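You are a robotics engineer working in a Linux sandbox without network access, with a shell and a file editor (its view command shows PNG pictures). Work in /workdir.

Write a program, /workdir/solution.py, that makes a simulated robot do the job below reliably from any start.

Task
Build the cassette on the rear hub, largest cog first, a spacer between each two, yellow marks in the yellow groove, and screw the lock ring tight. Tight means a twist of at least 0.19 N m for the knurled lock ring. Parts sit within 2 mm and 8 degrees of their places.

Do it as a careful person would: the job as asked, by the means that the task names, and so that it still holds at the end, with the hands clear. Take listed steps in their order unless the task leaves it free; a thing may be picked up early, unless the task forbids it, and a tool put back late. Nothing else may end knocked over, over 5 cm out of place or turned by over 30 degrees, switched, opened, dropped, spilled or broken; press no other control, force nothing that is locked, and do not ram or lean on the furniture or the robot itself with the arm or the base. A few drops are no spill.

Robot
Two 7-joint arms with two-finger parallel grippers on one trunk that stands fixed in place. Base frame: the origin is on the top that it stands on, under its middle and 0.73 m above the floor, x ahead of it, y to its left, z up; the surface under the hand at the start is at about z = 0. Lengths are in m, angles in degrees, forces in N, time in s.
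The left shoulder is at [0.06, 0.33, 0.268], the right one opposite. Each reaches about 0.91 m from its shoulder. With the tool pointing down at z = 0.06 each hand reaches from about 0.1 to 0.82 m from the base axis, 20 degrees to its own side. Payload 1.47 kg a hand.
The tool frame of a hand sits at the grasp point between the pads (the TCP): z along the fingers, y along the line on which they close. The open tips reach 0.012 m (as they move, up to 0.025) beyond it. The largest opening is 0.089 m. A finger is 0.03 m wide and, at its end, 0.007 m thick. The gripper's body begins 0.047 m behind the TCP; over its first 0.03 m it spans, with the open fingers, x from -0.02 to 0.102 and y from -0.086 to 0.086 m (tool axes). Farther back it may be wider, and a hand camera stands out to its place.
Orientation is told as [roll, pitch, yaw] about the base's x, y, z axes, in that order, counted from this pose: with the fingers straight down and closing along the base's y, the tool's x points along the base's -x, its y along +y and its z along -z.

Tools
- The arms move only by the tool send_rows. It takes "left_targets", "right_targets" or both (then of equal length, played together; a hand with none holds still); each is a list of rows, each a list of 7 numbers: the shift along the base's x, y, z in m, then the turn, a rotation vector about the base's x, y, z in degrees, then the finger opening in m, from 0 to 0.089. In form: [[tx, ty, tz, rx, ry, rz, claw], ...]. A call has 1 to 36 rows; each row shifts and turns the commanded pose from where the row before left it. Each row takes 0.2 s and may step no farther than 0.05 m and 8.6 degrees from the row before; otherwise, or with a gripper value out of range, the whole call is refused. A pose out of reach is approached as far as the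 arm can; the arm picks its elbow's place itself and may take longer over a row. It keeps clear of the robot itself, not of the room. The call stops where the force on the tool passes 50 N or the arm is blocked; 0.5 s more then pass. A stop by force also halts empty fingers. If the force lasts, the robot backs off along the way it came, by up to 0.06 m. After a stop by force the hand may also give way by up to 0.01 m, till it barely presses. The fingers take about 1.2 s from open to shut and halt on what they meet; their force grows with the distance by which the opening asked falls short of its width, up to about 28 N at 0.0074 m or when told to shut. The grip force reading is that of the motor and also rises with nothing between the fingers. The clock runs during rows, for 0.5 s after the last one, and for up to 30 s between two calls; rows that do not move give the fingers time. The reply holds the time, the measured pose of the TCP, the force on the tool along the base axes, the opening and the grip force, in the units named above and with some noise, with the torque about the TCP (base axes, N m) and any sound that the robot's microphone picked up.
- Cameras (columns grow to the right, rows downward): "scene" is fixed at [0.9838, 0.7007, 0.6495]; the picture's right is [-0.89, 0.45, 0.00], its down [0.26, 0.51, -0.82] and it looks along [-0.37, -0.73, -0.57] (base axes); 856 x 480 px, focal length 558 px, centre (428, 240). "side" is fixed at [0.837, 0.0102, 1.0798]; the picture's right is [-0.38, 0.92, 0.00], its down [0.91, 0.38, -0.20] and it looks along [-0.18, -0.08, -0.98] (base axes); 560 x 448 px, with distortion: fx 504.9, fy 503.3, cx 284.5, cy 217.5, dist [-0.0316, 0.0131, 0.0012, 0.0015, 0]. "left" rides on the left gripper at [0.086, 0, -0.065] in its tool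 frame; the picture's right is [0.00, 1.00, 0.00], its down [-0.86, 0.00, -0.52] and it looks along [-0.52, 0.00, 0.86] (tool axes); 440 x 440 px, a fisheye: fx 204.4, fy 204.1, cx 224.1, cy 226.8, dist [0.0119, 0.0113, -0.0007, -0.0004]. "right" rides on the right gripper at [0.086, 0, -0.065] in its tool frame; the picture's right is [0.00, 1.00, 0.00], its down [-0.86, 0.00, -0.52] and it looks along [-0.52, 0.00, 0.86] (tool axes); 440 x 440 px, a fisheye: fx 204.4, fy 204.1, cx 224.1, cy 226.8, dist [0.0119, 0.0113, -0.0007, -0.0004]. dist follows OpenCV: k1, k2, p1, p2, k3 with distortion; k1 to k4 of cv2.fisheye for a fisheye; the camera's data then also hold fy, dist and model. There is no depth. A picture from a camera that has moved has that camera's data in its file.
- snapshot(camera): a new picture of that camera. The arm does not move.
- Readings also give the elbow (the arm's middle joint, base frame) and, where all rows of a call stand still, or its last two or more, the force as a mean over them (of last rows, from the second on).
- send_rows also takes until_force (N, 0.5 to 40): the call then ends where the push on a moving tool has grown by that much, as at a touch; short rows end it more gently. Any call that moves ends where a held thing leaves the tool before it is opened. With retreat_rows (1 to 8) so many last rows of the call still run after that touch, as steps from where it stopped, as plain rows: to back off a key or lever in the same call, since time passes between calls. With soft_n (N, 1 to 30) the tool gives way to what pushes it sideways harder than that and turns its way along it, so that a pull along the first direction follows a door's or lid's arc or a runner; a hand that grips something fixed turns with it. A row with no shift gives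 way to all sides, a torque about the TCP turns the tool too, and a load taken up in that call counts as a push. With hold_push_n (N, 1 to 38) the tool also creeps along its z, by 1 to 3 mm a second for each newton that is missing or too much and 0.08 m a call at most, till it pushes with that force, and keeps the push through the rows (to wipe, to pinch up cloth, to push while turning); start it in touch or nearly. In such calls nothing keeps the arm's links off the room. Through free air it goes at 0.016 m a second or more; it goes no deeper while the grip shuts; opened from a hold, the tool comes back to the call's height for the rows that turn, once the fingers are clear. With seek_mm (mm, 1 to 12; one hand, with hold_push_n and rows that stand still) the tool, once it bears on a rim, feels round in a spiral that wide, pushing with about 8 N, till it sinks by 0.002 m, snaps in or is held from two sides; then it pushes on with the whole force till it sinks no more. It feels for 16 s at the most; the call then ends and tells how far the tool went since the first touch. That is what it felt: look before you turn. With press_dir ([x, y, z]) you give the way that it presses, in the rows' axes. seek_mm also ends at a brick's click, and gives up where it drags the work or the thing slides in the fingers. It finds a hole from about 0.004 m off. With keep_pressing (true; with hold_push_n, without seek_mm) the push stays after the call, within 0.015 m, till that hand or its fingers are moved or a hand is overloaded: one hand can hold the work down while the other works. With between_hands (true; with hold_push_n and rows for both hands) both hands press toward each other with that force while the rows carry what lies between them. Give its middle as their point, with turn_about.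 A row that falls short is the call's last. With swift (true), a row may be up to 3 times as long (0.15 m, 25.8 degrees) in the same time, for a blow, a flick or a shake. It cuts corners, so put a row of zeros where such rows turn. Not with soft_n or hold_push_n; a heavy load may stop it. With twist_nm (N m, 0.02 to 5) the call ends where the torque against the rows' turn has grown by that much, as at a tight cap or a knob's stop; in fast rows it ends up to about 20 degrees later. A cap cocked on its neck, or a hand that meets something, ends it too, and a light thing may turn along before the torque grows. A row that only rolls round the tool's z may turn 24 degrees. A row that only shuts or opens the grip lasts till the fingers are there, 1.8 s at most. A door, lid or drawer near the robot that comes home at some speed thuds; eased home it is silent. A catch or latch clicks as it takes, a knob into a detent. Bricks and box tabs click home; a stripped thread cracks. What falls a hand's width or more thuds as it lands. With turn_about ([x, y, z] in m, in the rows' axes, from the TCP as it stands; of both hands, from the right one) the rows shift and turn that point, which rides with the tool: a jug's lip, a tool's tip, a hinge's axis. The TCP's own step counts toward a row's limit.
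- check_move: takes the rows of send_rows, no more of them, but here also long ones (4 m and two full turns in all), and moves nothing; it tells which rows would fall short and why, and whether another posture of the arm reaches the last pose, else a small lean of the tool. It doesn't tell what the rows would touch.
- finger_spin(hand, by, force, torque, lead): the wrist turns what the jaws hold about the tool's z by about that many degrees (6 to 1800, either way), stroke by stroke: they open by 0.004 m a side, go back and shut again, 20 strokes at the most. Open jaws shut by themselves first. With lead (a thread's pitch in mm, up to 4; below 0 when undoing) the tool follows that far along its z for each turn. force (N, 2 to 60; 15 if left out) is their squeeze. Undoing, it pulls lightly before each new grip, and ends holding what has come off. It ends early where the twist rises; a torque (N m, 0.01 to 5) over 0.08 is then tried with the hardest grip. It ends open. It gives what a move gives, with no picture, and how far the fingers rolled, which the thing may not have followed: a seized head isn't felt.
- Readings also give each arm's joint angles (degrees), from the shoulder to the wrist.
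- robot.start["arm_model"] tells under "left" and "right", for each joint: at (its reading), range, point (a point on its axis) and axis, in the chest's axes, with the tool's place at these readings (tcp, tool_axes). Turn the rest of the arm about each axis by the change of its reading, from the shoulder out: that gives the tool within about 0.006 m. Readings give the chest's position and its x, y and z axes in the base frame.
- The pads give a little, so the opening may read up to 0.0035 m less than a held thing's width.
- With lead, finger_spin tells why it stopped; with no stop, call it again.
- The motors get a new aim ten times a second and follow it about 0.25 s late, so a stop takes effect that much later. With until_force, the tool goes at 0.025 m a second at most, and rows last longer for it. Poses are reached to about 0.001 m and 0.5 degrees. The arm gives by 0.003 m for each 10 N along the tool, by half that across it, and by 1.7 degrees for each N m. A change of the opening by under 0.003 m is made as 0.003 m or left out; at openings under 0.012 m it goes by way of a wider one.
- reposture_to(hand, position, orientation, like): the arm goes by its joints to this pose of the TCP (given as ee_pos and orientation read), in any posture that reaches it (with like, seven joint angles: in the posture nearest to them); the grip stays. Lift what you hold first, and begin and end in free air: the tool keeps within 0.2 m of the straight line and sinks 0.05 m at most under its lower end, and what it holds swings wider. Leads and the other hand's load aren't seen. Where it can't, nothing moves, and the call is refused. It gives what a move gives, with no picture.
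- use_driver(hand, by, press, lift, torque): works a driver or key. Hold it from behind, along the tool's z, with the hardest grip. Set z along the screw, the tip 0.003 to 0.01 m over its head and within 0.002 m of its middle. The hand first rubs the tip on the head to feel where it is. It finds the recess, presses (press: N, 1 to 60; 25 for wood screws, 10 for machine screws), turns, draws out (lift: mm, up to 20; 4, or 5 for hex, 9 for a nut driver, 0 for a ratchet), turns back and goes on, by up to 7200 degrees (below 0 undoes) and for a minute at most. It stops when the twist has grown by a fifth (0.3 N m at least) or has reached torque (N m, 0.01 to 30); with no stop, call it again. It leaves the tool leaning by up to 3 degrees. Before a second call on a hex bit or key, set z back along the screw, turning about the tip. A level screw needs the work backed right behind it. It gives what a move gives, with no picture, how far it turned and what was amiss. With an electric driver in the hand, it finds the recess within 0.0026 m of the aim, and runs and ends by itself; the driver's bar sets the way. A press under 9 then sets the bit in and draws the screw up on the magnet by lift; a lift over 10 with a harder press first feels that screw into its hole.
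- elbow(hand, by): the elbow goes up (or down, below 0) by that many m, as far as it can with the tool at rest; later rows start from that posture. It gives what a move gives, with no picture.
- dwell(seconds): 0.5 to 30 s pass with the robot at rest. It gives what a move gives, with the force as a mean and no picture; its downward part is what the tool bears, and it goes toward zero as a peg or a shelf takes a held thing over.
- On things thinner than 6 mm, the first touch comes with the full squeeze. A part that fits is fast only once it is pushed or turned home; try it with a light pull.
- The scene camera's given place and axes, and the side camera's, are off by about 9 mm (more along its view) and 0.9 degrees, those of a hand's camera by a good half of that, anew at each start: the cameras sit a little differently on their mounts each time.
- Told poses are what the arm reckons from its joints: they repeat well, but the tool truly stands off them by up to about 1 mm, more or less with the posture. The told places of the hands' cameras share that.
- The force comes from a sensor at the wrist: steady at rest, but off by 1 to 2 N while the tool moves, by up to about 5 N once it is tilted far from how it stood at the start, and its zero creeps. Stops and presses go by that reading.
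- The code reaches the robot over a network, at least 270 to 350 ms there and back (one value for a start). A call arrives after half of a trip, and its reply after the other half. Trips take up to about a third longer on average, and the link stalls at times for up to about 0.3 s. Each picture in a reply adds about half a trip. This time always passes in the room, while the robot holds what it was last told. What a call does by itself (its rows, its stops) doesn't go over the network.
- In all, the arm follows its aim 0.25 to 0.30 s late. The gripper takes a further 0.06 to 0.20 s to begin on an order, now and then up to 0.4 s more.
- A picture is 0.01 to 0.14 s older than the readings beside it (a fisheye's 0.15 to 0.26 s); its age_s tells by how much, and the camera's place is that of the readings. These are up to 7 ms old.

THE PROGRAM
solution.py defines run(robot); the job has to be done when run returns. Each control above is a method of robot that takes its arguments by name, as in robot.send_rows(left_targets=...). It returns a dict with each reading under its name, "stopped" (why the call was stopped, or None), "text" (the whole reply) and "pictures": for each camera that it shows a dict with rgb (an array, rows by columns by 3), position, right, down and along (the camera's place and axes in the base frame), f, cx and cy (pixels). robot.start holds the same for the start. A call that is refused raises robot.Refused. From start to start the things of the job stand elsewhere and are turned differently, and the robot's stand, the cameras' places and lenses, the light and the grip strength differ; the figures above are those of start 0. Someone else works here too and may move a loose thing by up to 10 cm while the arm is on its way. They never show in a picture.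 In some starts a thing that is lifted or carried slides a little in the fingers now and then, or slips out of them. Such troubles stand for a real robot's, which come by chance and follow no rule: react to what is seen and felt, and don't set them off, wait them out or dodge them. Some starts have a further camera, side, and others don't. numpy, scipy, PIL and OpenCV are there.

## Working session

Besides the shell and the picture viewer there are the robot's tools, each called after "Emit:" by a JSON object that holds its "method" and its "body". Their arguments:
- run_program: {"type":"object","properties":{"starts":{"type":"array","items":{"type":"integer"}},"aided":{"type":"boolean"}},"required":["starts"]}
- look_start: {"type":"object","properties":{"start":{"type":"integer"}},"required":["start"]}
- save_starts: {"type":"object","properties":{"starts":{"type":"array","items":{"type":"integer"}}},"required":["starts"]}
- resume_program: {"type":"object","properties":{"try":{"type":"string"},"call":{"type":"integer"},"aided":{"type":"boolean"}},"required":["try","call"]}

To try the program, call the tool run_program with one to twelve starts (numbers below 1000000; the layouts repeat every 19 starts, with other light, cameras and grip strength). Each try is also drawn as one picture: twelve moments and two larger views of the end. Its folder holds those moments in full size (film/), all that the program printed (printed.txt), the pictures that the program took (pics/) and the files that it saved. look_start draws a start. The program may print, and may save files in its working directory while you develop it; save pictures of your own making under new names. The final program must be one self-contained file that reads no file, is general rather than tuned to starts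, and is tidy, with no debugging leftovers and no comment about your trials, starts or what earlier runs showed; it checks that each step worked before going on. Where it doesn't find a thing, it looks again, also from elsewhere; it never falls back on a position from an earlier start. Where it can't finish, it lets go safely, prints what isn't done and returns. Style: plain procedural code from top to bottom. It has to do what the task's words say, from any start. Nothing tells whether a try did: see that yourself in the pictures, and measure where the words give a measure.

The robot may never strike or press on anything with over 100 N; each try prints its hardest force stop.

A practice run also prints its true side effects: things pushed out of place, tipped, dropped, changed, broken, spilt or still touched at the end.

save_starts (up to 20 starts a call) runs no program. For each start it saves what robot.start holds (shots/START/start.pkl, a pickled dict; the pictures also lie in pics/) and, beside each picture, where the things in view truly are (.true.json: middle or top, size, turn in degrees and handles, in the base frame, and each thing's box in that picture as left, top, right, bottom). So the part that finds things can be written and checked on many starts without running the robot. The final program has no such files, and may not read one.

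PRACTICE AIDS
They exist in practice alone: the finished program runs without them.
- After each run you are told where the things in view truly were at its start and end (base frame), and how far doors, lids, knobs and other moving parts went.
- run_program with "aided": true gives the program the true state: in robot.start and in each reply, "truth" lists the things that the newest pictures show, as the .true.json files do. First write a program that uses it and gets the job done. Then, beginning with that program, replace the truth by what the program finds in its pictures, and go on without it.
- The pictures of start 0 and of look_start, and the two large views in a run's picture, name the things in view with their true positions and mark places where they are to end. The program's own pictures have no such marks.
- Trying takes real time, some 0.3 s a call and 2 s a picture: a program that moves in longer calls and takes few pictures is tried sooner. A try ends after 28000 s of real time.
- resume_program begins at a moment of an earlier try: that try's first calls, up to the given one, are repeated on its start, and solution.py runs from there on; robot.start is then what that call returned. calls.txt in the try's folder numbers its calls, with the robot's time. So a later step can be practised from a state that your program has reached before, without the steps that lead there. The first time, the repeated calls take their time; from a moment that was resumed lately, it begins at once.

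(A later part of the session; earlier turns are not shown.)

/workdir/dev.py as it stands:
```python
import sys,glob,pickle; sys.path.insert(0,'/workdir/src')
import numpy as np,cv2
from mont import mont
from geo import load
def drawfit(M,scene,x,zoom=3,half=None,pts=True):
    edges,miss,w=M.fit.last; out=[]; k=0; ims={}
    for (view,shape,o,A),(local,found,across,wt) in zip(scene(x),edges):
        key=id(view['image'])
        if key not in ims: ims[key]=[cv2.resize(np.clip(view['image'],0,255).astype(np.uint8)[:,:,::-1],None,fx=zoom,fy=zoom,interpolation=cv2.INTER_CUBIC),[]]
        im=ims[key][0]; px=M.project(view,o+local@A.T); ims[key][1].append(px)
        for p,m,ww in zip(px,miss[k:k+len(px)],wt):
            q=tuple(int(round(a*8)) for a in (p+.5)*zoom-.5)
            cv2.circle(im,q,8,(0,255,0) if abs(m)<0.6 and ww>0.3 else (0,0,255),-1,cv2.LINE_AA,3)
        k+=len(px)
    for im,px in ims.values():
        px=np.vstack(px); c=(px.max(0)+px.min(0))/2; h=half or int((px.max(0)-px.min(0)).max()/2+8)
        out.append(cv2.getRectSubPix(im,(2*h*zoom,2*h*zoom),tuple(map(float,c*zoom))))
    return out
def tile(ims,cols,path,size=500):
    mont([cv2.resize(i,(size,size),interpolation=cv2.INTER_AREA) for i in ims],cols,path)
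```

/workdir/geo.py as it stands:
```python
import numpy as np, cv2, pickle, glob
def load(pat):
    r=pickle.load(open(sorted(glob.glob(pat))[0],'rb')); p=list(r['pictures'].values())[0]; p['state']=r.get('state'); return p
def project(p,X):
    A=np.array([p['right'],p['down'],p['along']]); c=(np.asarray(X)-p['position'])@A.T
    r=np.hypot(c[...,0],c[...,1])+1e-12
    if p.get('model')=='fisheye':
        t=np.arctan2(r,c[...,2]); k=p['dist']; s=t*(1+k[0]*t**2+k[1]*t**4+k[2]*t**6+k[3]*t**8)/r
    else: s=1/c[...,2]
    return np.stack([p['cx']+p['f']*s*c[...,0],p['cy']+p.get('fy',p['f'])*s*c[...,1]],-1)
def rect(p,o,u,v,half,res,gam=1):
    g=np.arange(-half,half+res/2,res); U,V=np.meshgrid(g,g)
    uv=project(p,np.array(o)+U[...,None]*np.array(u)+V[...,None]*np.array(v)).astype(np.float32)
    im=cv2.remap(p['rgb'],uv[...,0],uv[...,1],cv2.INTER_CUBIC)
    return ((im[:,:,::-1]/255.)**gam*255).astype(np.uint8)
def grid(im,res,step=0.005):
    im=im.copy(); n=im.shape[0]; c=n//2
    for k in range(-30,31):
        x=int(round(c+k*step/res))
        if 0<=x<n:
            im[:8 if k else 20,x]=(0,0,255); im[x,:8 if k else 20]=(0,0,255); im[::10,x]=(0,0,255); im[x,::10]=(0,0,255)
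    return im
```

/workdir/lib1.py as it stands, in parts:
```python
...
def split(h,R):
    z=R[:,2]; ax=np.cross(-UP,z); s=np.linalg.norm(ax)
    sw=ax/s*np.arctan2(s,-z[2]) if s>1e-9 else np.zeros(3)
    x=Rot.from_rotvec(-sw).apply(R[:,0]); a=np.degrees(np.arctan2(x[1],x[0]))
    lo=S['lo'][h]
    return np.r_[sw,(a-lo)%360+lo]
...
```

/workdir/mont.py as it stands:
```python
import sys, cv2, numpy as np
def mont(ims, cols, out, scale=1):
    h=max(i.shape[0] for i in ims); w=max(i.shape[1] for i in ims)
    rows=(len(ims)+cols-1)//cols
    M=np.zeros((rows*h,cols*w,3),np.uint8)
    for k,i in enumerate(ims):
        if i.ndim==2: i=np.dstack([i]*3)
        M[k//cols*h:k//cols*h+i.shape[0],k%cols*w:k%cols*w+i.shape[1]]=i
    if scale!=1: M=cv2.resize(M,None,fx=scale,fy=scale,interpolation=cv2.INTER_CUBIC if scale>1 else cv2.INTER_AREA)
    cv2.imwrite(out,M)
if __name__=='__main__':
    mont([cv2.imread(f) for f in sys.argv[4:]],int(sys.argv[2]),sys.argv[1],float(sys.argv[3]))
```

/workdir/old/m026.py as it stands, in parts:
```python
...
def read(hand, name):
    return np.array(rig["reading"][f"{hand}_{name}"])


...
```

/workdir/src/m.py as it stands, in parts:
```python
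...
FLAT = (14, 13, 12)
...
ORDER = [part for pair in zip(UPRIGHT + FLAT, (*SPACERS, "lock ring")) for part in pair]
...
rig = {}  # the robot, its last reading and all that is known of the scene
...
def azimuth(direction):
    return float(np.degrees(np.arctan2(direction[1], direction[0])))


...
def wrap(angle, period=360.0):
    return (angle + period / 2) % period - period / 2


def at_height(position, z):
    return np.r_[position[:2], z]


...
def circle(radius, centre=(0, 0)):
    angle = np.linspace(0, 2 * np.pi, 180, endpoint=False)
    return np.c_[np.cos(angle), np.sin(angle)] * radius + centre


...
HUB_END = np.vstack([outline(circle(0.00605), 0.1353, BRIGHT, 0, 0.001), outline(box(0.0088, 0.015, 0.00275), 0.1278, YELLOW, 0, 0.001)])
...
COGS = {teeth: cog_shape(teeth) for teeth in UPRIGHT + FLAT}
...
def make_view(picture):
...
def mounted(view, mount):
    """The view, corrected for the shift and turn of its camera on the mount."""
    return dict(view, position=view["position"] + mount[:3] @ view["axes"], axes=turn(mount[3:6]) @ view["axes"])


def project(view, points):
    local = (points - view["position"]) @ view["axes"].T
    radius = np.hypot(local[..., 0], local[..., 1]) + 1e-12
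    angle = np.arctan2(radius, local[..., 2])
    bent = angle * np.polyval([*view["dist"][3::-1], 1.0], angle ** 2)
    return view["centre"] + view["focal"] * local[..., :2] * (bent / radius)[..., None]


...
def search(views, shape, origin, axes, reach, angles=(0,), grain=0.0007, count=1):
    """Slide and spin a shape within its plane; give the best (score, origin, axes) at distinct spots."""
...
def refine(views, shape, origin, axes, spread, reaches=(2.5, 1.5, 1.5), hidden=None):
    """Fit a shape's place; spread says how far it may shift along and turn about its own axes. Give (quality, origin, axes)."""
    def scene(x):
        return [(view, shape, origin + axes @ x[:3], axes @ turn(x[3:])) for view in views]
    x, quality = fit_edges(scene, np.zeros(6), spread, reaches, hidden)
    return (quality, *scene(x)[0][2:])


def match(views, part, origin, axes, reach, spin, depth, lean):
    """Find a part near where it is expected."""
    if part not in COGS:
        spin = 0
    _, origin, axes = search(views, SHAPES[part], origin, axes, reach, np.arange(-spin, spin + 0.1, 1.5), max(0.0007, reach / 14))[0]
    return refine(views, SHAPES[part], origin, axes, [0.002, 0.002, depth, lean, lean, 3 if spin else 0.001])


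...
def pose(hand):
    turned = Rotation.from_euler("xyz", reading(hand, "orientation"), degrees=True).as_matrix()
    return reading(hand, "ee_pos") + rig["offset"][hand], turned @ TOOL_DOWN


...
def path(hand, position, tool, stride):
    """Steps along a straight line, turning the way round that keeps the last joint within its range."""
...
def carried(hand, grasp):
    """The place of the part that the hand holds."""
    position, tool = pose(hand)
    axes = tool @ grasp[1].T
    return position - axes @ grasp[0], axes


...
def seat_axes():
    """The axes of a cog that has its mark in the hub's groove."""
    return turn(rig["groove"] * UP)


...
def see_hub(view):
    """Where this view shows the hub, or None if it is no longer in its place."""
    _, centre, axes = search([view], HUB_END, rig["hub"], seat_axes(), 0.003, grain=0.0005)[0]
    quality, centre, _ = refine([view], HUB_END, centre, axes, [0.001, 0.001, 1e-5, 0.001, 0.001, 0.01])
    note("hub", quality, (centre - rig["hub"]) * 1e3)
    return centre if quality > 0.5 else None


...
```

Emit:
{"method": "run_program", "body": {"starts": [104,105,106,111], "aided": true}}

```text
start 104: the program ran to its end; ended at 1346 s after 589 calls; force stops 0; side effects: none; picture: runs/029_start104/film.png
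truly, at the start (base frame, m): rear hub middle [0.598, 0.083, 0.068], turned 64.0 degrees; twenty eight tooth cog middle [0.489, -0.219, 0.067], turned -94.0 degrees; twenty four tooth cog middle [0.541, -0.223, 0.059], turned -94.0 degrees; twenty one tooth cog middle [0.697, -0.234, 0.053], turned -94.0 degrees; eighteen tooth cog middle [0.593, -0.226, 0.047], turned -94.0 degrees; sixteen tooth cog middle [0.645, -0.23, 0.043], turned -94.0 degrees; fourteen tooth cog middle [0.51, -0.09, 0.022], turned 121.0 degrees; thirteen tooth cog middle [0.694, -0.103, 0.022], turned 36.0 degrees; twelve tooth cog middle [0.602, -0.097, 0.022], turned 156.0 degrees; cassette spacer middle [0.68, 0.22, 0.023], turned 90.0 degrees; cassette spacer middle [0.68, 0.3, 0.023], turned 90.0 degrees; cassette spacer middle [0.68, 0.38, 0.023], turned 90.0 degrees; cassette spacer middle [0.6, 0.22, 0.023], turned 90.0 degrees; cassette spacer middle [0.6, 0.3, 0.023], turned 90.0 degrees; cassette spacer middle [0.6, 0.38, 0.023], turned 90.0 degrees; cassette spacer middle [0.52, 0.22, 0.023], turned 90.0 degrees
truly, at the end (base frame, m): rear hub middle [0.598, 0.083, 0.068], turned 64.0 degrees; twenty eight tooth cog middle [0.598, 0.083, 0.093], turned 63.0 degrees; twenty four tooth cog middle [0.598, 0.083, 0.098], turned 65.0 degrees; twenty one tooth cog middle [0.598, 0.083, 0.103], turned 64.0 degrees; eighteen tooth cog middle [0.598, 0.083, 0.107], turned 64.0 degrees; sixteen tooth cog middle [0.598, 0.083, 0.112], turned 64.0 degrees; fourteen tooth cog middle [0.597, 0.083, 0.116], turned 64.0 degrees; thirteen tooth cog middle [0.598, 0.083, 0.121], turned 64.0 degrees; twelve tooth cog middle [0.596, 0.082, 0.128], turned -98.0 degrees; cassette spacer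 middle [0.598, 0.083, 0.095], turned 3.0 degrees; cassette spacer middle [0.598, 0.083, 0.114], turned 88.0 degrees; cassette spacer middle [0.598, 0.083, 0.119], turned 90.0 degrees; cassette spacer middle [0.598, 0.083, 0.105], turned -90.0 degrees; cassette spacer middle [0.598, 0.083, 0.109], turned 89.0 degrees; cassette spacer middle [0.598, 0.082, 0.124], turned 90.0 degrees; cassette spacer middle [0.598, 0.082, 0.1], turned -81.0 degrees
The lock ring is tight after 655 degrees: the twist at the wrist rose to the torque asked for

start 105: the program ran to its end; ended at 1227 s after 544 calls; force stops 0; side effects: none; picture: runs/029_start105/film.png
truly, at the start (base frame, m): rear hub middle [0.549, 0.095, 0.068], turned -86.0 degrees; twenty eight tooth cog middle [0.497, -0.209, 0.067], turned -90.0 degrees; twenty four tooth cog middle [0.549, -0.209, 0.059], turned -90.0 degrees; twenty one tooth cog middle [0.705, -0.21, 0.053], turned -90.0 degrees; eighteen tooth cog middle [0.601, -0.209, 0.047], turned -90.0 degrees; sixteen tooth cog middle [0.653, -0.21, 0.043], turned -90.0 degrees; fourteen tooth cog middle [0.51, -0.079, 0.022], turned 125.0 degrees; thirteen tooth cog middle [0.694, -0.08, 0.022], turned 40.0 degrees; twelve tooth cog middle [0.602, -0.079, 0.022], turned 160.0 degrees; cassette spacer middle [0.685, 0.256, 0.023], turned 96.0 degrees; cassette spacer middle [0.677, 0.335, 0.023], turned 96.0 degrees; cassette spacer middle [0.669, 0.415, 0.023], turned 96.0 degrees; cassette spacer middle [0.605, 0.248, 0.023], turned 96.0 degrees; cassette spacer middle [0.597, 0.328, 0.023], turned 96.0 degrees; cassette spacer middle [0.59, 0.407, 0.023], turned 96.0 degrees; cassette spacer middle [0.525, 0.24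, 0.023], turned 96.0 degrees
truly, at the end (base frame, m): rear hub middle [0.549, 0.095, 0.068], turned -86.0 degrees; twenty eight tooth cog middle [0.549, 0.095, 0.093], turned -86.0 degrees; twenty four tooth cog middle [0.549, 0.094, 0.098], turned -86.0 degrees; twenty one tooth cog middle [0.549, 0.095, 0.103], turned -86.0 degrees; eighteen tooth cog middle [0.549, 0.094, 0.107], turned -86.0 degrees; sixteen tooth cog middle [0.549, 0.095, 0.112], turned -86.0 degrees; fourteen tooth cog middle [0.549, 0.095, 0.116], turned -87.0 degrees; thirteen tooth cog middle [0.549, 0.095, 0.121], turned -87.0 degrees; twelve tooth cog middle [0.549, 0.095, 0.126], turned -86.0 degrees; cassette spacer middle [0.549, 0.094, 0.105], turned 87.0 degrees; cassette spacer middle [0.549, 0.095, 0.114], turned 87.0 degrees; cassette spacer middle [0.549, 0.094, 0.124], turned 86.0 degrees; cassette spacer middle [0.549, 0.094, 0.1], turned 8.0 degrees; cassette spacer middle [0.549, 0.094, 0.109], turned 87.0 degrees; cassette spacer middle [0.549, 0.095, 0.119], turned 87.0 degrees; cassette spacer middle [0.549, 0.094, 0.095], turned 8.0 degrees
The lock ring is tight after 1080 degrees: the twist at the wrist rose to the torque asked for

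start 106: the program ran to its end; ended at 1327 s after 564 calls; force stops 0; side effects: none; picture: runs/029_start106/film.png
truly, at the start (base frame, m): rear hub middle [0.564, -0.012, 0.068], turned 101.0 degrees; twenty eight tooth cog middle [0.477, -0.294, 0.067], turned -90.0 degrees; twenty four tooth cog middle [0.529, -0.294, 0.059], turned -90.0 degrees; twenty one tooth cog middle [0.685, -0.295, 0.053], turned -90.0 degrees; eighteen tooth cog middle [0.581, -0.294, 0.047], turned -90.0 degrees; sixteen tooth cog middle [0.633, -0.294, 0.043], turned -90.0 degrees; fourteen tooth cog middle [0.489, -0.164, 0.022], turned 125.0 degrees; thirteen tooth cog middle [0.673, -0.165, 0.022], turned 40.0 degrees; twelve tooth cog middle [0.581, -0.164, 0.022], turned 160.0 degrees; cassette spacer middle [0.646, 0.134, 0.023], turned 83.0 degrees; cassette spacer middle [0.655, 0.214, 0.023], turned 83.0 degrees; cassette spacer middle [0.665, 0.293, 0.023], turned 83.0 degrees; cassette spacer middle [0.567, 0.144, 0.023], turned 83.0 degrees; cassette spacer middle [0.576, 0.223, 0.023], turned 83.0 degrees; cassette spacer middle [0.585, 0.303, 0.023], turned 83.0 degrees; cassette spacer middle [0.487, 0.153, 0.023], turned 83.0 degrees
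truly, at the end (base frame, m): rear hub middle [0.564, -0.012, 0.068], turned 101.0 degrees; twenty eight tooth cog middle [0.564, -0.012, 0.093], turned 102.0 degrees; twenty four tooth cog middle [0.564, -0.012, 0.098], turned 101.0 degrees; twenty one tooth cog middle [0.564, -0.012, 0.103], turned 102.0 degrees; eighteen tooth cog middle [0.564, -0.012, 0.107], turned 101.0 degrees; sixteen tooth cog middle [0.564, -0.012, 0.112], turned 102.0 degrees; fourteen tooth cog middle [0.564, -0.012, 0.116], turned 101.0 degrees; thirteen tooth cog middle [0.564, -0.012, 0.121], turned 101.0 degrees; twelve tooth cog middle [0.564, -0.012, 0.126], turned 101.0 degrees; cassette spacer middle [0.564, -0.012, 0.095], turned 9.0 degrees; cassette spacer middle [0.564, -0.012, 0.109], turned 4.0 degrees; cassette spacer middle [0.564, -0.012, 0.119], turned 1.0 degrees; cassette spacer middle [0.564, -0.013, 0.1], turned 9.0 degrees; cassette spacer middle [0.564, -0.012, 0.114], turned 4.0 degrees; cassette spacer middle [0.564, -0.012, 0.124], turned 4.0 degrees; cassette spacer middle [0.564, -0.013, 0.105], turned 5.0 degrees
Trouble with the 28-tooth cog: the part slipped out of the right hand.
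Trouble with the lock ring: the part slipped out of the left hand.
The lock ring is tight after 1072 degrees: the twist at the wrist rose to the torque asked for

start 111: the program ran to its end; ended at 1360 s after 570 calls; force stops 0; side effects: none; picture: runs/029_start111/film.png
truly, at the start (base frame, m): rear hub middle [0.553, -0.028, 0.068], turned 102.0 degrees; twenty eight tooth cog middle [0.481, -0.317, 0.067], turned -93.0 degrees; twenty four tooth cog middle [0.532, -0.32, 0.059], turned -93.0 degrees; twenty one tooth cog middle [0.688, -0.328, 0.053], turned -93.0 degrees; eighteen tooth cog middle [0.584, -0.323, 0.047], turned -93.0 degrees; sixteen tooth cog middle [0.636, -0.325, 0.043], turned -93.0 degrees; fourteen tooth cog middle [0.5, -0.187, 0.022], turned 122.0 degrees; thirteen tooth cog middle [0.684, -0.198, 0.022], turned 37.0 degrees; twelve tooth cog middle [0.592, -0.193, 0.022], turned 157.0 degrees; cassette spacer middle [0.646, 0.117, 0.023], turned 87.0 degrees; cassette spacer middle [0.65, 0.197, 0.023], turned 87.0 degrees; cassette spacer middle [0.654, 0.277, 0.023], turned 87.0 degrees; cassette spacer middle [0.566, 0.122, 0.023], turned 87.0 degrees; cassette spacer middle [0.57, 0.202, 0.023], turned 87.0 degrees; cassette spacer middle [0.574, 0.281, 0.023], turned 87.0 degrees; cassette spacer middle [0.486, 0.126, 0.023], turned 87.0 degrees
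truly, at the end (base frame, m): rear hub middle [0.553, -0.028, 0.068], turned 102.0 degrees; twenty eight tooth cog middle [0.553, -0.028, 0.093], turned 102.0 degrees; twenty four tooth cog middle [0.553, -0.028, 0.098], turned 103.0 degrees; twenty one tooth cog middle [0.553, -0.028, 0.103], turned 101.0 degrees; eighteen tooth cog middle [0.553, -0.028, 0.107], turned 102.0 degrees; sixteen tooth cog middle [0.553, -0.028, 0.112], turned 102.0 degrees; fourteen tooth cog middle [0.553, -0.028, 0.116], turned 103.0 degrees; thirteen tooth cog middle [0.553, -0.028, 0.121], turned 101.0 degrees; twelve tooth cog middle [0.553, -0.029, 0.126], turned 101.0 degrees; cassette spacer middle [0.553, -0.029, 0.095], turned 7.0 degrees; cassette spacer middle [0.553, -0.028, 0.109], turned 89.0 degrees; cassette spacer middle [0.553, -0.029, 0.119], turned 89.0 degrees; cassette spacer middle [0.553, -0.028, 0.1], turned 9.0 degrees; cassette spacer middle [0.553, -0.029, 0.114], turned 10.0 degrees; cassette spacer middle [0.553, -0.028, 0.124], turned 89.0 degrees; cassette spacer middle [0.553, -0.029, 0.105], turned -5.0 degrees
Trouble with the 16-tooth cog: it is not in its place.
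The lock ring is tight after 1072 degrees: the twist at the wrist rose to the torque asked for
```

```bash
cd /workdir; grep -n -A60 'seated spacer 6' runs/029_start104/log.txt | cut -c1-170
```

```text
222:[1076s c491 p92] seated spacer 6 0.98 1.00
223-[1087s c498 p94] find 13 0.671 [ 1.28 -0.82 -1.52] 1.88
224-[1087s c498 p94] grip right 0.666 35.57 1.88 56.24
225-[1090s c499 p94] elbow 0.442 [ 17.4  44.    5.2  59.9  -5.5  75.2 -12.8]
226-[1096s c501 p95] before grip 0.618 [-2.13 -0.32 -0.02] 
227-[1100s c502 p95] moved in -0.586 False
228-[1102s c503 p95] closed right 0.0557 [-0.3  0.5  0.6]
229-[1104s c504 p95] weight 0.4
230-[1106s c505 p95] weight 0.2
231-[1111s c508 p96] hub 0.948 [-0.88 -0.26 -0.  ]
232-[1111s c508 p96] in hand 0.853 [-0.33  1.26 -0.87] [ 1.62 -0.32  0.92]
233-[1111s c508 p96] release 4.88 122.28
234-[1124s c511 p96] lower 121.28 122.15 False [1.3 0.4 2.4]
235-[1130s c515 p97] hub 0.966 [-0.71 -0.63 -0.  ]
236-[1130s c515 p97] seated 13 0.805 [-0.23  0.03  0.83] 0.343 0.172
237-[1140s c521 p99] find spacer 7 0.991 [-0.91  0.56  0.12] 0.402
238-[1140s c521 p99] grip left -0.202 -90.00 0.402 41.60
239-[1142s c522 p99] elbow 0.536 [-19.5  15.7  15.7 104.1  -4.5  60.4 -92.4]
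240-[1148s c524 p100] before grip 0.919 [-0.59  0.28 -0.01] 
241-[1152s c525 p100] moved in 0.76 False
242-[1154s c526 p100] closed left 0.0412 [-0.3  0.4  0.4]
243-[1156s c527 p100] weight -0.1
244-[1159s c528 p100] weight 0.1
245-[1163s c531 p101] hub 0.948 [-0.34  0.77 -0.  ]
246-[1163s c531 p101] in hand 0.776 [-0.52  0.78  0.09] [-0.46 -0.06 -0.  ]
247-[1163s c531 p101] release 3.01 125.21
248-[1174s c534 p101] lower 124.21 125.14 False [-0.2  0.5  0.1]
249-[1182s c540 p103] seated spacer 7 0.965 0.948
250-[1191s c546 p105] find 12 0.698 [ 1.46 -1.11 -1.18] 0.713
251-[1191s c546 p105] grip right 0.786 81.85 0.713 52.27
252-[1194s c547 p105] elbow 0.515 [ 13.8  24.1  11.6  92.2  -5.9  63.  -55.1]
253-[1200s c549 p106] before grip 0.681 [-0.54 -0.46  0.03] 
254-[1204s c550 p106] moved in 0.686 False
255-[1206s c551 p106] closed right 0.0524 [-0.2  0.4  0.8]
256-[1208s c552 p106] weight 0.3
257-[1211s c553 p106] weight 0.3
258-[1216s c556 p107] hub 0.966 [-0.84  0.93 -0.  ]
259-[1216s c556 p107] in hand 0.575 [-0.53 -0.11  0.03] [ 1.55 -0.23 -0.12]
260-[1216s c556 p107] release 3.24 125.34
261-[1226s c559 p107] lower 124.34 126.01 False [-0.3  0.5  2.2]
262-[1233s c563 p108] hub 1.00 [-0.56 -0.64 -0.  ]
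263-[1233s c563 p108] seated 12 0.768 [1.62 0.41 1.61] 0.741 0.278
264-[1244s c569 p110] find lock ring 0.8 [-0.04  0.78  0.12] 0.318
265-[1244s c569 p110] grip left 0.233 -60.00 0.318 39.40
266-[1246s c570 p110] elbow 0.561 [  4.7   0.1  -5.9 123.4   0.   56.2 -61. ]
267-[1252s c572 p111] before grip 0.84 [-1.15  0.6   0.  ] 
268-[1256s c573 p111] moved in -0.751 False
269-[1259s c574 p111] closed left 0.0395 [-0.1  0.  -0.1]
270-[1261s c575 p111] weight 0.4
271-[1263s c576 p111] weight 0.2
272-[1267s c579 p112] hub 0.983 [-0.46  0.79  0.  ]
273-[1267s c579 p112] in hand 0.668 [-0.1   0.87 -0.06] [-0.33 -0.56 -0.  ]
274-[1267s c579 p112] release -0.249 126.00
275-[1274s c582 p112] ring set 134.98 True [0.4 0.  0.4]
276-[1293s c583 p112] spin 240.00 [  0.88   0.02 154.8 ] [ 0.1  0.4 29.6] 
277-[1336s c585 p112] spin 655.00 [  0.68   0.92 155.5 ] [-0.4 -0.7 68.2] the twist at the wrist rose to the torque asked for
278-[1346s c589 p112] real 2786.63
```

```bash
cd /workdir && grep -n -B18 -A14 'MISHAP 16' runs/029_start111/log.txt | cut -c1-170; echo; grep -h 'seated 12' runs/02[2-79]*/log.txt | cut -d']' -f2- | sort | awk '{print}' | head -60
```

```text
128-[692s c308 p59] lower 112.30 112.71 False [-0.4  0.3  0.7]
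129-[700s c314 p61] seated spacer 4 0.957 1.00
130-[710s c320 p63] find 16 0.567 [-0.2  -0.58  0.64] 89.96
131-[710s c320 p63] grip right 1.60 86.64 20.00 2.00
132-[713s c321 p63] elbow 0.508 [  6.8  26.3   5.5  89.  -23.   71.3 -66.3]
133-[720s c323 p63] moved in 0.316 False
134-[722s c324 p63] closed right 0.0015 [ 0.  -0.2  0.5]
135-[724s c325 p63] weight 0.4
136-[726s c326 p63] weight 0.1
137-[738s c330 p64] shown 0.624 [-1.71  2.09 -0.  ] -0.406
138-[746s c333 p64] moved in -0.454 False
139-[748s c334 p64] closed left 0.0019 [-1.9 -0.2  0.2]
140-[769s c342 p65] hub 0.914 [ 0.2  -0.46 -0.  ]
141-[769s c342 p65] over 0.711 [ 1.6  -0.7   2.49] [ 0.05  0.07 -0.2 ]
142-[776s c345 p65] lower 120.00 120.76 False [-0.2 -0.3 -0.2]
143-[777s c346 p65] lower 119.00 119.16 False [0.1 0.  1. ]
144-[795s c354 p66] hub 1.00 [-0.13 -0.29 -0.  ]
145-[795s c354 p66] seated 16 0.564 [0.01 0.25 4.98] 5.55 -1.05
146:[795s c354 p66] MISHAP 16 it is not in its place
147-[805s c358 p67] hub 0.983 [-0.52  0.01 -0.  ]
148-[805s c358 p67] seated 16 0.575 [-0.01  0.14  4.91] 5.07 -1.00
149-[817s c364 p69] find 16 0.27 [-2.26 -1.84 -4.21] 2.09
150-[817s c364 p69]   seed 16 [576.1  -22.56 117.  ] 0.62 [554.46 -26.47 116.08] 9.13
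151-[836s c368 p70] hub 0.983 [-0.43  0.13 -0.  ]
152-[844s c370 p70] press 1.19 1.16
153-[844s c370 p70] pressed 1.16 [ 0.1 -0.4  1.3]
154-[849s c373 p71] hub 0.948 [-0.31 -0.   -0.  ]
155-[849s c373 p71] seated 16 0.637 [-0.    0.13  0.97] 0.427 -0.605
156-[859s c379 p73] find spacer 5 0.804 [-0.1   0.33 -0.38] 0.696
157-[859s c379 p73] grip left -0.47 -10.00 0.696 41.60
158-[863s c380 p73] elbow 0.544 [ 14.7  12.1  -1.1 108.2   0.7  59.4   3.3]
159-[869s c382 p74] before grip 0.835 [-0.65 -0.18 -0.03] 
160-[873s c383 p74] moved in -0.0186 False

 seated 12 0.328 [ 0.09 -0.54 -3.17] 0.129 1.11
 seated 12 0.358 [ 0.16 -0.29 -5.64] 0.0789 -0.592
 seated 12 0.694 [-0.06 -0.21  1.44] 0.377 0.325
 seated 12 0.701 [0.3  0.11 0.95] 0.265 -0.254
 seated 12 0.741 [ 0.37 -0.01  1.46] 0.284 -0.293
 seated 12 0.764 [-0.07 -0.22  0.51] 0.325 -0.38
 seated 12 0.768 [1.62 0.41 1.61] 0.741 0.278
 seated 12 0.787 [ 0.03 -0.29  0.64] 0.271 -0.226
 seated 12 0.804 [0.09 0.18 0.59] 0.103 0.764
 seated 12 0.809 [ 0.19 -0.29  0.51] 0.256 -0.0794
 seated 12 0.809 [-0.34  0.11  1.18] 0.404 0.627
 seated 12 0.818 [-0.35  0.01  1.19] 0.199 0.201
 seated 12 0.822 [-0.21 -0.05  0.51] 0.596 -0.598
 seated 12 0.838 [0.17 0.2  0.88] 0.526 -0.424
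 seated 12 0.841 [-0.27 -0.09  0.98] 0.44 -0.849
 seated 12 0.844 [-0.11  0.12  1.12] 0.413 1.12
 seated 12 0.847 [-0.06 -0.24  0.55] 0.303 0.093
 seated 12 0.85 [ 0.07 -0.27  0.59] 0.488 0.107
 seated 12 0.85 [-0.17 -0.19  0.61] 0.266 -0.372
 seated 12 0.858 [ 0.1  -0.23  0.99] 0.21 -0.506
 seated 12 0.871 [-0.15  0.02  0.38] 0.213 -0.435
 seated 12 0.872 [-0.08  0.13  0.73] 0.36 -1.34
 seated 12 0.876 [0.34 0.02 0.82] 0.603 0.151
 seated 12 0.879 [ 0.32 -0.11  0.41] 0.752 -0.731
 seated 12 0.884 [ 0.32 -0.15 -0.  ] 0.49 -0.206
 seated 12 0.884 [-0.06 -0.22  0.55] 0.151 -0.107
 seated 12 0.889 [0.13 0.25 0.37] 0.435 1.12
 seated 12 0.893 [ 0.23 -0.15  0.83] 0.148 0.507
 seated 12 0.895 [ 0.12 -0.28  0.49] 0.332 -0.027
 seated 12 0.908 [ 0.2  -0.18  0.55] 0.596 0.204
 seated 12 0.911 [-0.11  0.23  0.51] 0.273 0.295
 seated 12 0.92 [ 0.   -0.16  0.68] 0.235 -0.479
 seated 12 0.927 [ 0.26 -0.03  0.64] 0.381 0.302
 seated 12 0.949 [-0.24 -0.17  0.54] 0.338 0.521
 seated 12 0.949 [0.17 0.26 0.26] 0.378 -0.3
 seated 12 0.955 [ 0.15 -0.26 -0.02] 0.601 0.154
```

```bash
cd /workdir && cat > t.py <<'EOF'
import sys,glob,re,pickle,time
sys.path.insert(0,'src')
from m import *
import m
from dev import tile
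np.set_printoptions(precision=2,suppress=True,linewidth=200)
def load(d,n):
    f=glob.glob(f'{d}/s{n:03d}_*.pkl')[0]; r=pickle.load(open(f,'rb')); h=f.split('_')[-1][:-4]
    v=make_view(r['pictures'][h]); v['position']+=r['rig']['offset'][h]
    r['hand']=h
    return mounted(v,r['rig']['mount'][h]), r
def draw(v,r,items,c,half,size=800):
    im=r['pictures'][r['hand']]['rgb'][:,:,::-1].copy()
    s=size/(2*half); M=np.array([[s,0,size/2-s*c[0]],[0,s,size/2-s*c[1]]])
    im=cv2.warpAffine(im,M,(size,size),flags=cv2.INTER_CUBIC)
    for shape,o,a,col in items:
        for p in project(v,o+shape[:,:3]@a.T): cv2.circle(im,tuple(np.rint(M@np.r_[p,1]).astype(int)),1,col,-1)
    return im
if __name__=='__main__':
    d='runs/029_start104'; ims=[]
    for n,part in ((107,12),(96,13)):
        v,r=load(d,n); rig.update(r['rig']); rig['reading']=r['state']; h=r['hand']
        o,a=carried(h,rig['grasp'][h])
        q,s,sa=match([v],part,o,a,0.008,15,0.001,3); print(q,o*1e3,s*1e3,[t for t in r['truth'] if t['name'].startswith({12:'twelve',13:'thirteen'}[part])], pose(h), rig['hub'])
        c=project(v,s); ims+=[draw(v,r,[],c,90,600),draw(v,r,[(COGS[part],s,sa,(0,0,255))],c,90,600)]
    v,r=load(d,108); c=project(v,at_height(rig['hub'],0.128)); ims+=[draw(v,r,[],c,70,600)]
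    tile(ims,3,'v/a.png',600)
EOF
python3 t.py
```

```text
0.5746538639068604 [512.64  97.18 161.54] [512.14  97.39 161.51] [{'name': 'twelve tooth cog', 'centre': [0.515, 0.098, 0.163], 'size': [0.053, 0.052, 0.002], 'yaw': 64.0, 'tilt': 1, 'foot_top_z': [0.161, 0.164]}] (array([0.51, 0.1 , 0.18]), array([[ 0.98, -0.18, -0.  ],
       [-0.18, -0.98, -0.  ],
       [ 0.  ,  0.  , -1.  ]])) [0.6  0.08 0.  ]
0.8533546924591064 [558.39   6.28 164.37] [559.35   5.41 165.24] [{'name': 'thirteen tooth cog', 'centre': [0.56, 0.007, 0.166], 'size': [0.057, 0.056, 0.002], 'yaw': 62.0, 'tilt': 2, 'foot_top_z': [0.164, 0.168]}] (array([0.56, 0.01, 0.18]), array([[ 0.47,  0.88, -0.  ],
       [ 0.88, -0.47, -0.  ],
       [-0.01,  0.  , -1.  ]])) [0.6  0.08 0.  ]
```

View /workdir/v/a.png

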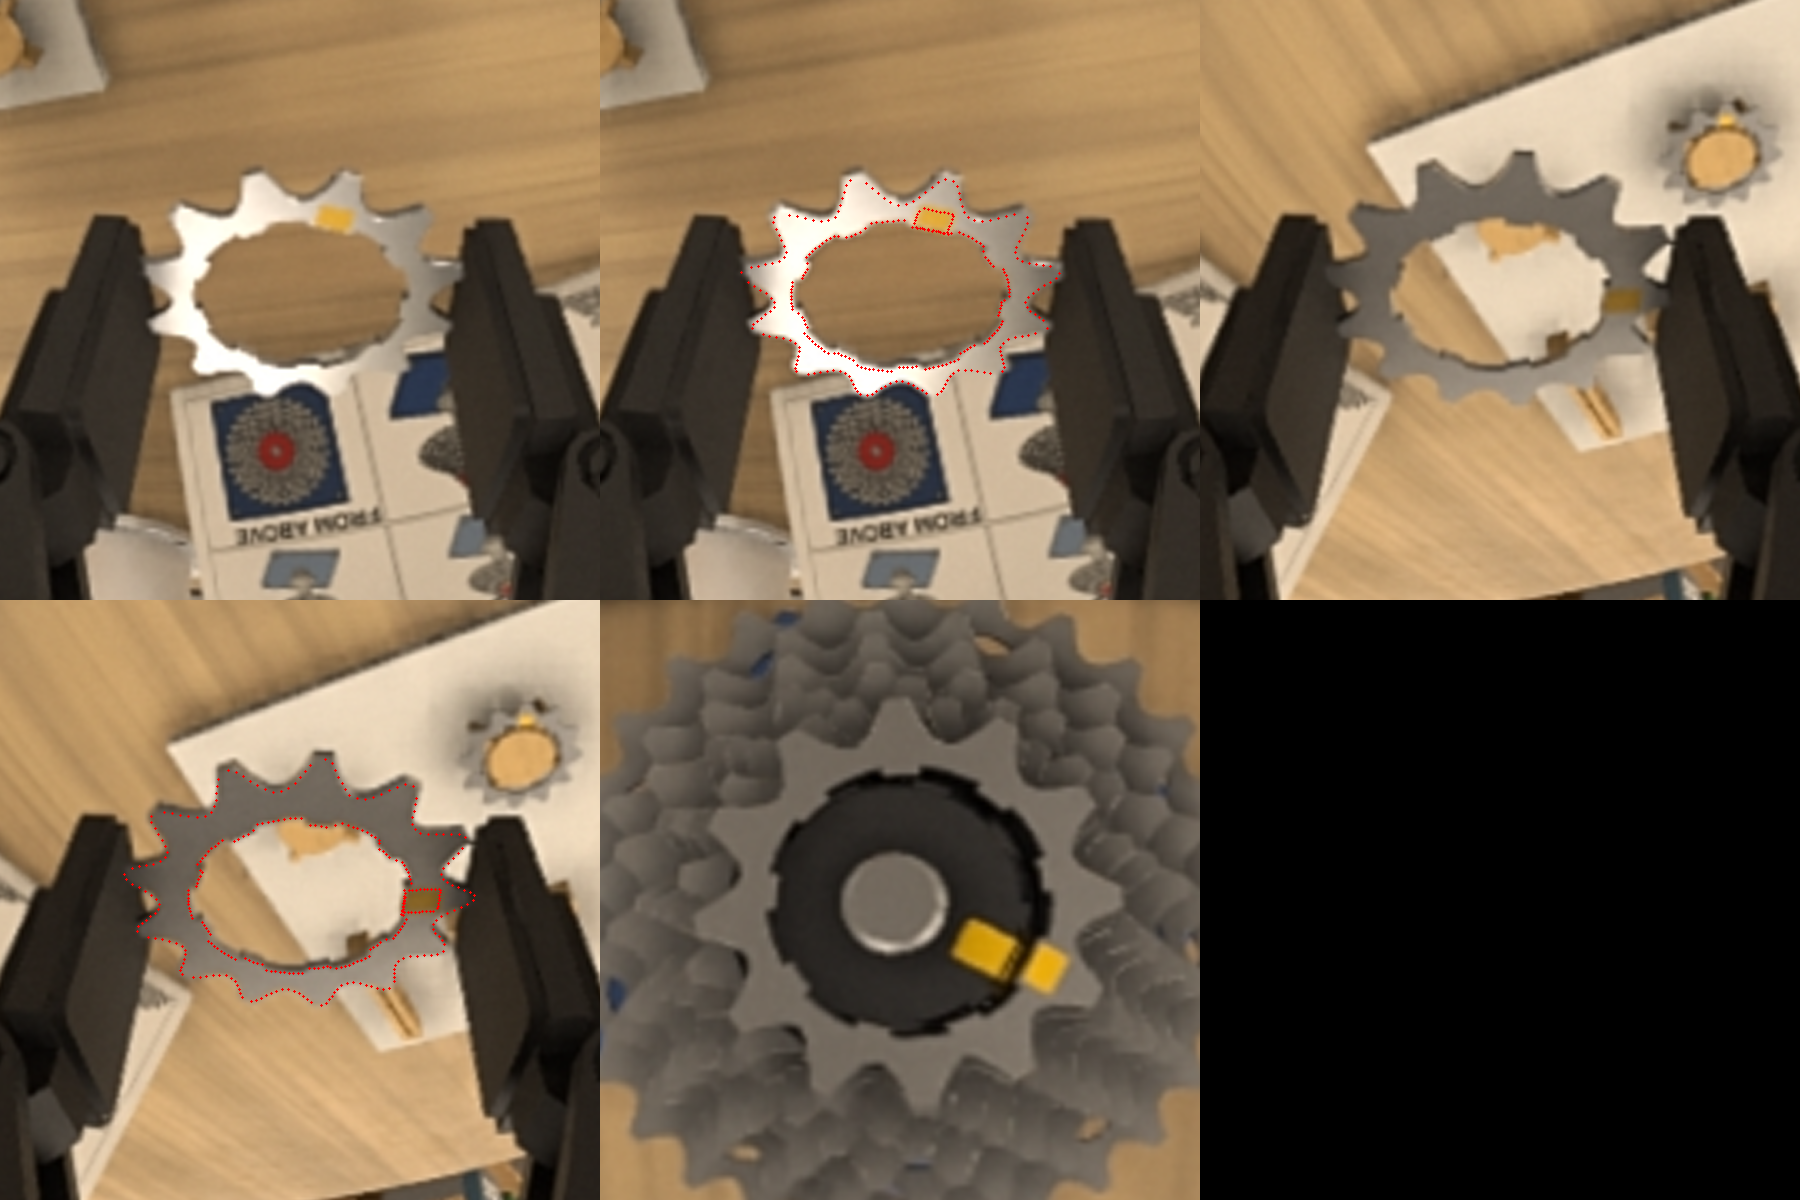

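```bash
cd /workdir && cp t.py ev.py && cat > t2.py <<'EOF'
from ev import *
NAME={28:'twenty eight',24:'twenty four',21:'twenty one',18:'eighteen',16:'sixteen',14:'fourteen',13:'thirteen',12:'twelve'}
data=[]
for d in sorted(glob.glob('runs/02[2-9]_*')):
    try: L=open(d+'/log.txt').read().split('\n')
    except: continue
    last=None
    for i,l in enumerate(L):
        if ' closed ' in l: last=True
        mm=re.search(r'p(\d+)\] in hand (\S+)',l)
        if mm and last:
            last=None
            v,r=load(d,int(mm[1])); part=ORDER[len(r['rig']['fitted'])]
            if part not in FLAT: continue
            t=[x for x in r['truth'] if x['name'].startswith(NAME[part])]; th=[x for x in r['truth'] if x['name']=='rear hub']
            if not t or not th: continue
            rig.update(r['rig']); rig['reading']=r['state']; h=r['hand']
            o,a=carried(h,rig['grasp'][h]); hub=see_hub.__wrapped__(v) if hasattr(see_hub,'__wrapped__') else None
            _, c, ax = search([v], HUB_END, rig["hub"], seat_axes(), 0.003, grain=0.0005)[0]
            _, hub, _ = refine([v], HUB_END, c, ax, [0.001, 0.001, 1e-5, 0.001, 0.001, 0.01])
            low=[x for x in L[i:i+4] if ' lower ' in x]
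            data.append(dict(d=d[5:],n=int(mm[1]),part=part,v=v,o=o,a=a,hub=hub,true=np.array(t[0]['centre']),th=at_height(np.array(th[0]['centre']),0),tool=pose(h)[1],tcp=pose(h)[0],low=low[0].split('lower')[1] if low else '',yaw=t[0]['yaw']))
pickle.dump(data,open('inhand.pkl','wb')); print(len(data))
EOF
python3 t2.py; cat > t3.py <<'EOF'
from ev import *
data=pickle.load(open('inhand.pkl','rb'))
def nowall(part,v,o,a):
    S=COGS[part]; n=S[:,3:6]@a.T; s=v['position']-o-S[:,:3]@a.T
    return S[(S[:,6]==0)|((s*n).sum(1)/np.linalg.norm(s,axis=1)<0.08)]
def A(x): return match([x['v']],x['part'],x['o'],x['a'],0.008,15,0.001,3)
def B(x,dz=0.001):
    q,o,a=A(x); return refine([x['v']],nowall(x['part'],x['v'],o,a),o,a,[0.002,0.002,dz,3,3,3],(3,2,1.5,1.5))
def C(x): return B(x,0.003)
def P(x): return (1,x['o'],x['a'])
res={}
for f in (P,A,B,C):
    E=[]
    for x in data:
        q,o,a=f(x); e=x['tool'].T@((o-x['hub'])-(x['true']-x['th']))*1e3; E.append([q,*e,wrap(azimuth(a[:,0])-x['yaw'])])
    E=res[f.__name__]=np.array(E); print(f.__name__,'mean',E.mean(0),'sd',E.std(0),'min',E.min(0),'max',E.max(0))
for i,x in enumerate(data):
    if abs(res['A'][i,1])>1 or abs(res['B'][i,1])>1 or res['A'][i,0]<0.62: print(x['d'],x['n'],x['part'],*[res[k][i,:4] for k in 'ABC'],x['low'])
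EOF
python3 t3.py
```

```text
103
P mean [  1.     0.14   0.    -0.26 -90.09] sd [0.   0.92 1.01 0.71 0.65] min [  1.    -2.58  -2.43  -2.55 -93.67] max [  1.     2.59   2.38   1.63 -88.39]
A mean [  0.75  -0.13  -0.08  -0.04 -89.99] sd [0.07 0.57 0.48 0.54 0.38] min [  0.57  -1.5   -1.29  -1.54 -90.9 ] max [  0.88   1.34   1.12   1.49 -89.16]
B mean [  0.79  -0.27  -0.05   0.08 -89.99] sd [0.05 0.51 0.48 0.51 0.38] min [  0.68  -1.53  -1.3   -1.03 -90.96] max [  0.92   1.18   1.21   1.53 -89.21]
C mean [  0.79  -0.36  -0.05   0.16 -89.99] sd [0.05 0.52 0.48 0.51 0.38] min [  0.68  -1.53  -1.3   -0.98 -90.96] max [  0.92   1.16   1.2    1.55 -89.17]
022_start29 122 13 [ 0.64 -1.03 -0.64 -0.13] [ 0.92 -0.9  -0.64 -0.17] [ 0.91 -0.92 -0.65 -0.16]  121.82 126.83 True [-0.3  0.2  0.4]
022_start33 181 12 [ 0.61 -0.03 -0.34  0.62] [ 0.75  0.08 -0.28  1.1 ] [ 0.71 -0.34 -0.28  1.55]  124.10 126.58 True [-1.2 -0.7 -0.8]
022_start44 100 12 [0.6  0.04 0.54 0.39] [ 0.77 -0.14  0.52  0.48] [ 0.76 -0.32  0.52  0.62]  124.48 125.52 False [0.5 0.3 0.6]
023_start20 78 14 [ 0.79 -1.06 -1.29  0.47] [ 0.77 -1.08 -1.3   0.51] [ 0.76 -1.09 -1.3   0.52]  120.00 119.31 False [0.3 0.2 0.6]
023_start45 82 14 [ 0.62 -0.97  0.33  0.2 ] [ 0.73 -0.95  0.31  0.25] [ 0.75 -0.96  0.31  0.26]  120.00 120.99 False [ 0.8 -0.3 -1.1]
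023_start47 110 12 [ 0.61 -1.07 -1.18 -0.88] [ 0.81 -0.98 -1.26 -0.47] [ 0.82 -1.22 -1.28 -0.21]  124.74 125.98 False [1.2 0.8 1.4]
023_start50 70 14 [ 0.65 -1.14 -0.44 -0.44] [ 0.76 -0.69 -0.5  -0.69] [ 0.76 -0.5  -0.49 -0.87] 
023_start51 98 12 [ 0.6  -0.69 -0.03  0.74] [ 0.7  -0.47  0.    0.47] [ 0.71 -0.22 -0.01  0.22]  124.75 125.26 False [-0.8 -0.1  1.5]
023_start53 75 14 [ 0.71  1.21  0.54 -0.11] [ 0.77  1.02  0.53 -0.03] [ 0.77  1.16  0.49 -0.16]  120.00 120.10 False [0.6 0.3 0.6]
023_start53 85 13 [ 0.68 -1.07 -1.03  0.46] [ 0.83 -0.83 -1.07  0.38] [ 0.85 -0.8  -1.08  0.34]  121.66 122.54 False [-1.1  1.2  2. ]
025_start45 88 14 [ 0.59 -0.76  0.36 -0.83] [ 0.74 -0.62  0.26 -0.82] [ 0.73 -0.7   0.27 -0.75]  120.00 126.54 True [ 0.2 -0.9 -1. ]
025_start45 113 12 [ 0.82 -1.07  0.16  0.39] [ 0.78 -1.1   0.22  0.45] [ 0.76 -1.16  0.21  0.49]  124.32 125.72 True [ 1.6 -1.  -0.2]
025_start60 84 13 [ 0.73 -0.93 -0.38  0.66] [ 0.78 -1.2  -0.29  0.79] [ 0.78 -1.27 -0.29  0.84]  120.00 125.84 True [-0.4 -0.3  0.1]
027_start47 96 14 [ 0.73  1.34  0.59 -0.72] [ 0.7   1.18  0.58 -0.59] [ 0.71  1.16  0.58 -0.55]  120.00 120.83 False [ 0.1  0.1 -0.5]
027_start58 99 13 [ 0.59 -0.92 -0.55  1.1 ] [ 0.78 -0.83 -0.59  0.95] [ 0.74 -0.73 -0.56  0.86]  120.57 126.10 True [ 0.2 -0.3  0.3]
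029_start104 107 12 [ 0.57 -1.5   0.72  1.49] [ 0.77 -1.53  0.73  1.53] [ 0.75 -1.53  0.72  1.53]  124.34 126.01 False [-0.3  0.5  2.2]
029_start105 75 14 [ 0.59 -0.24  0.71 -0.55] [ 0.79 -0.35  0.8  -0.39] [ 0.79 -0.42  0.8  -0.32]  120.00 125.65 True [ 0.5 -0.1 -0.7]
```

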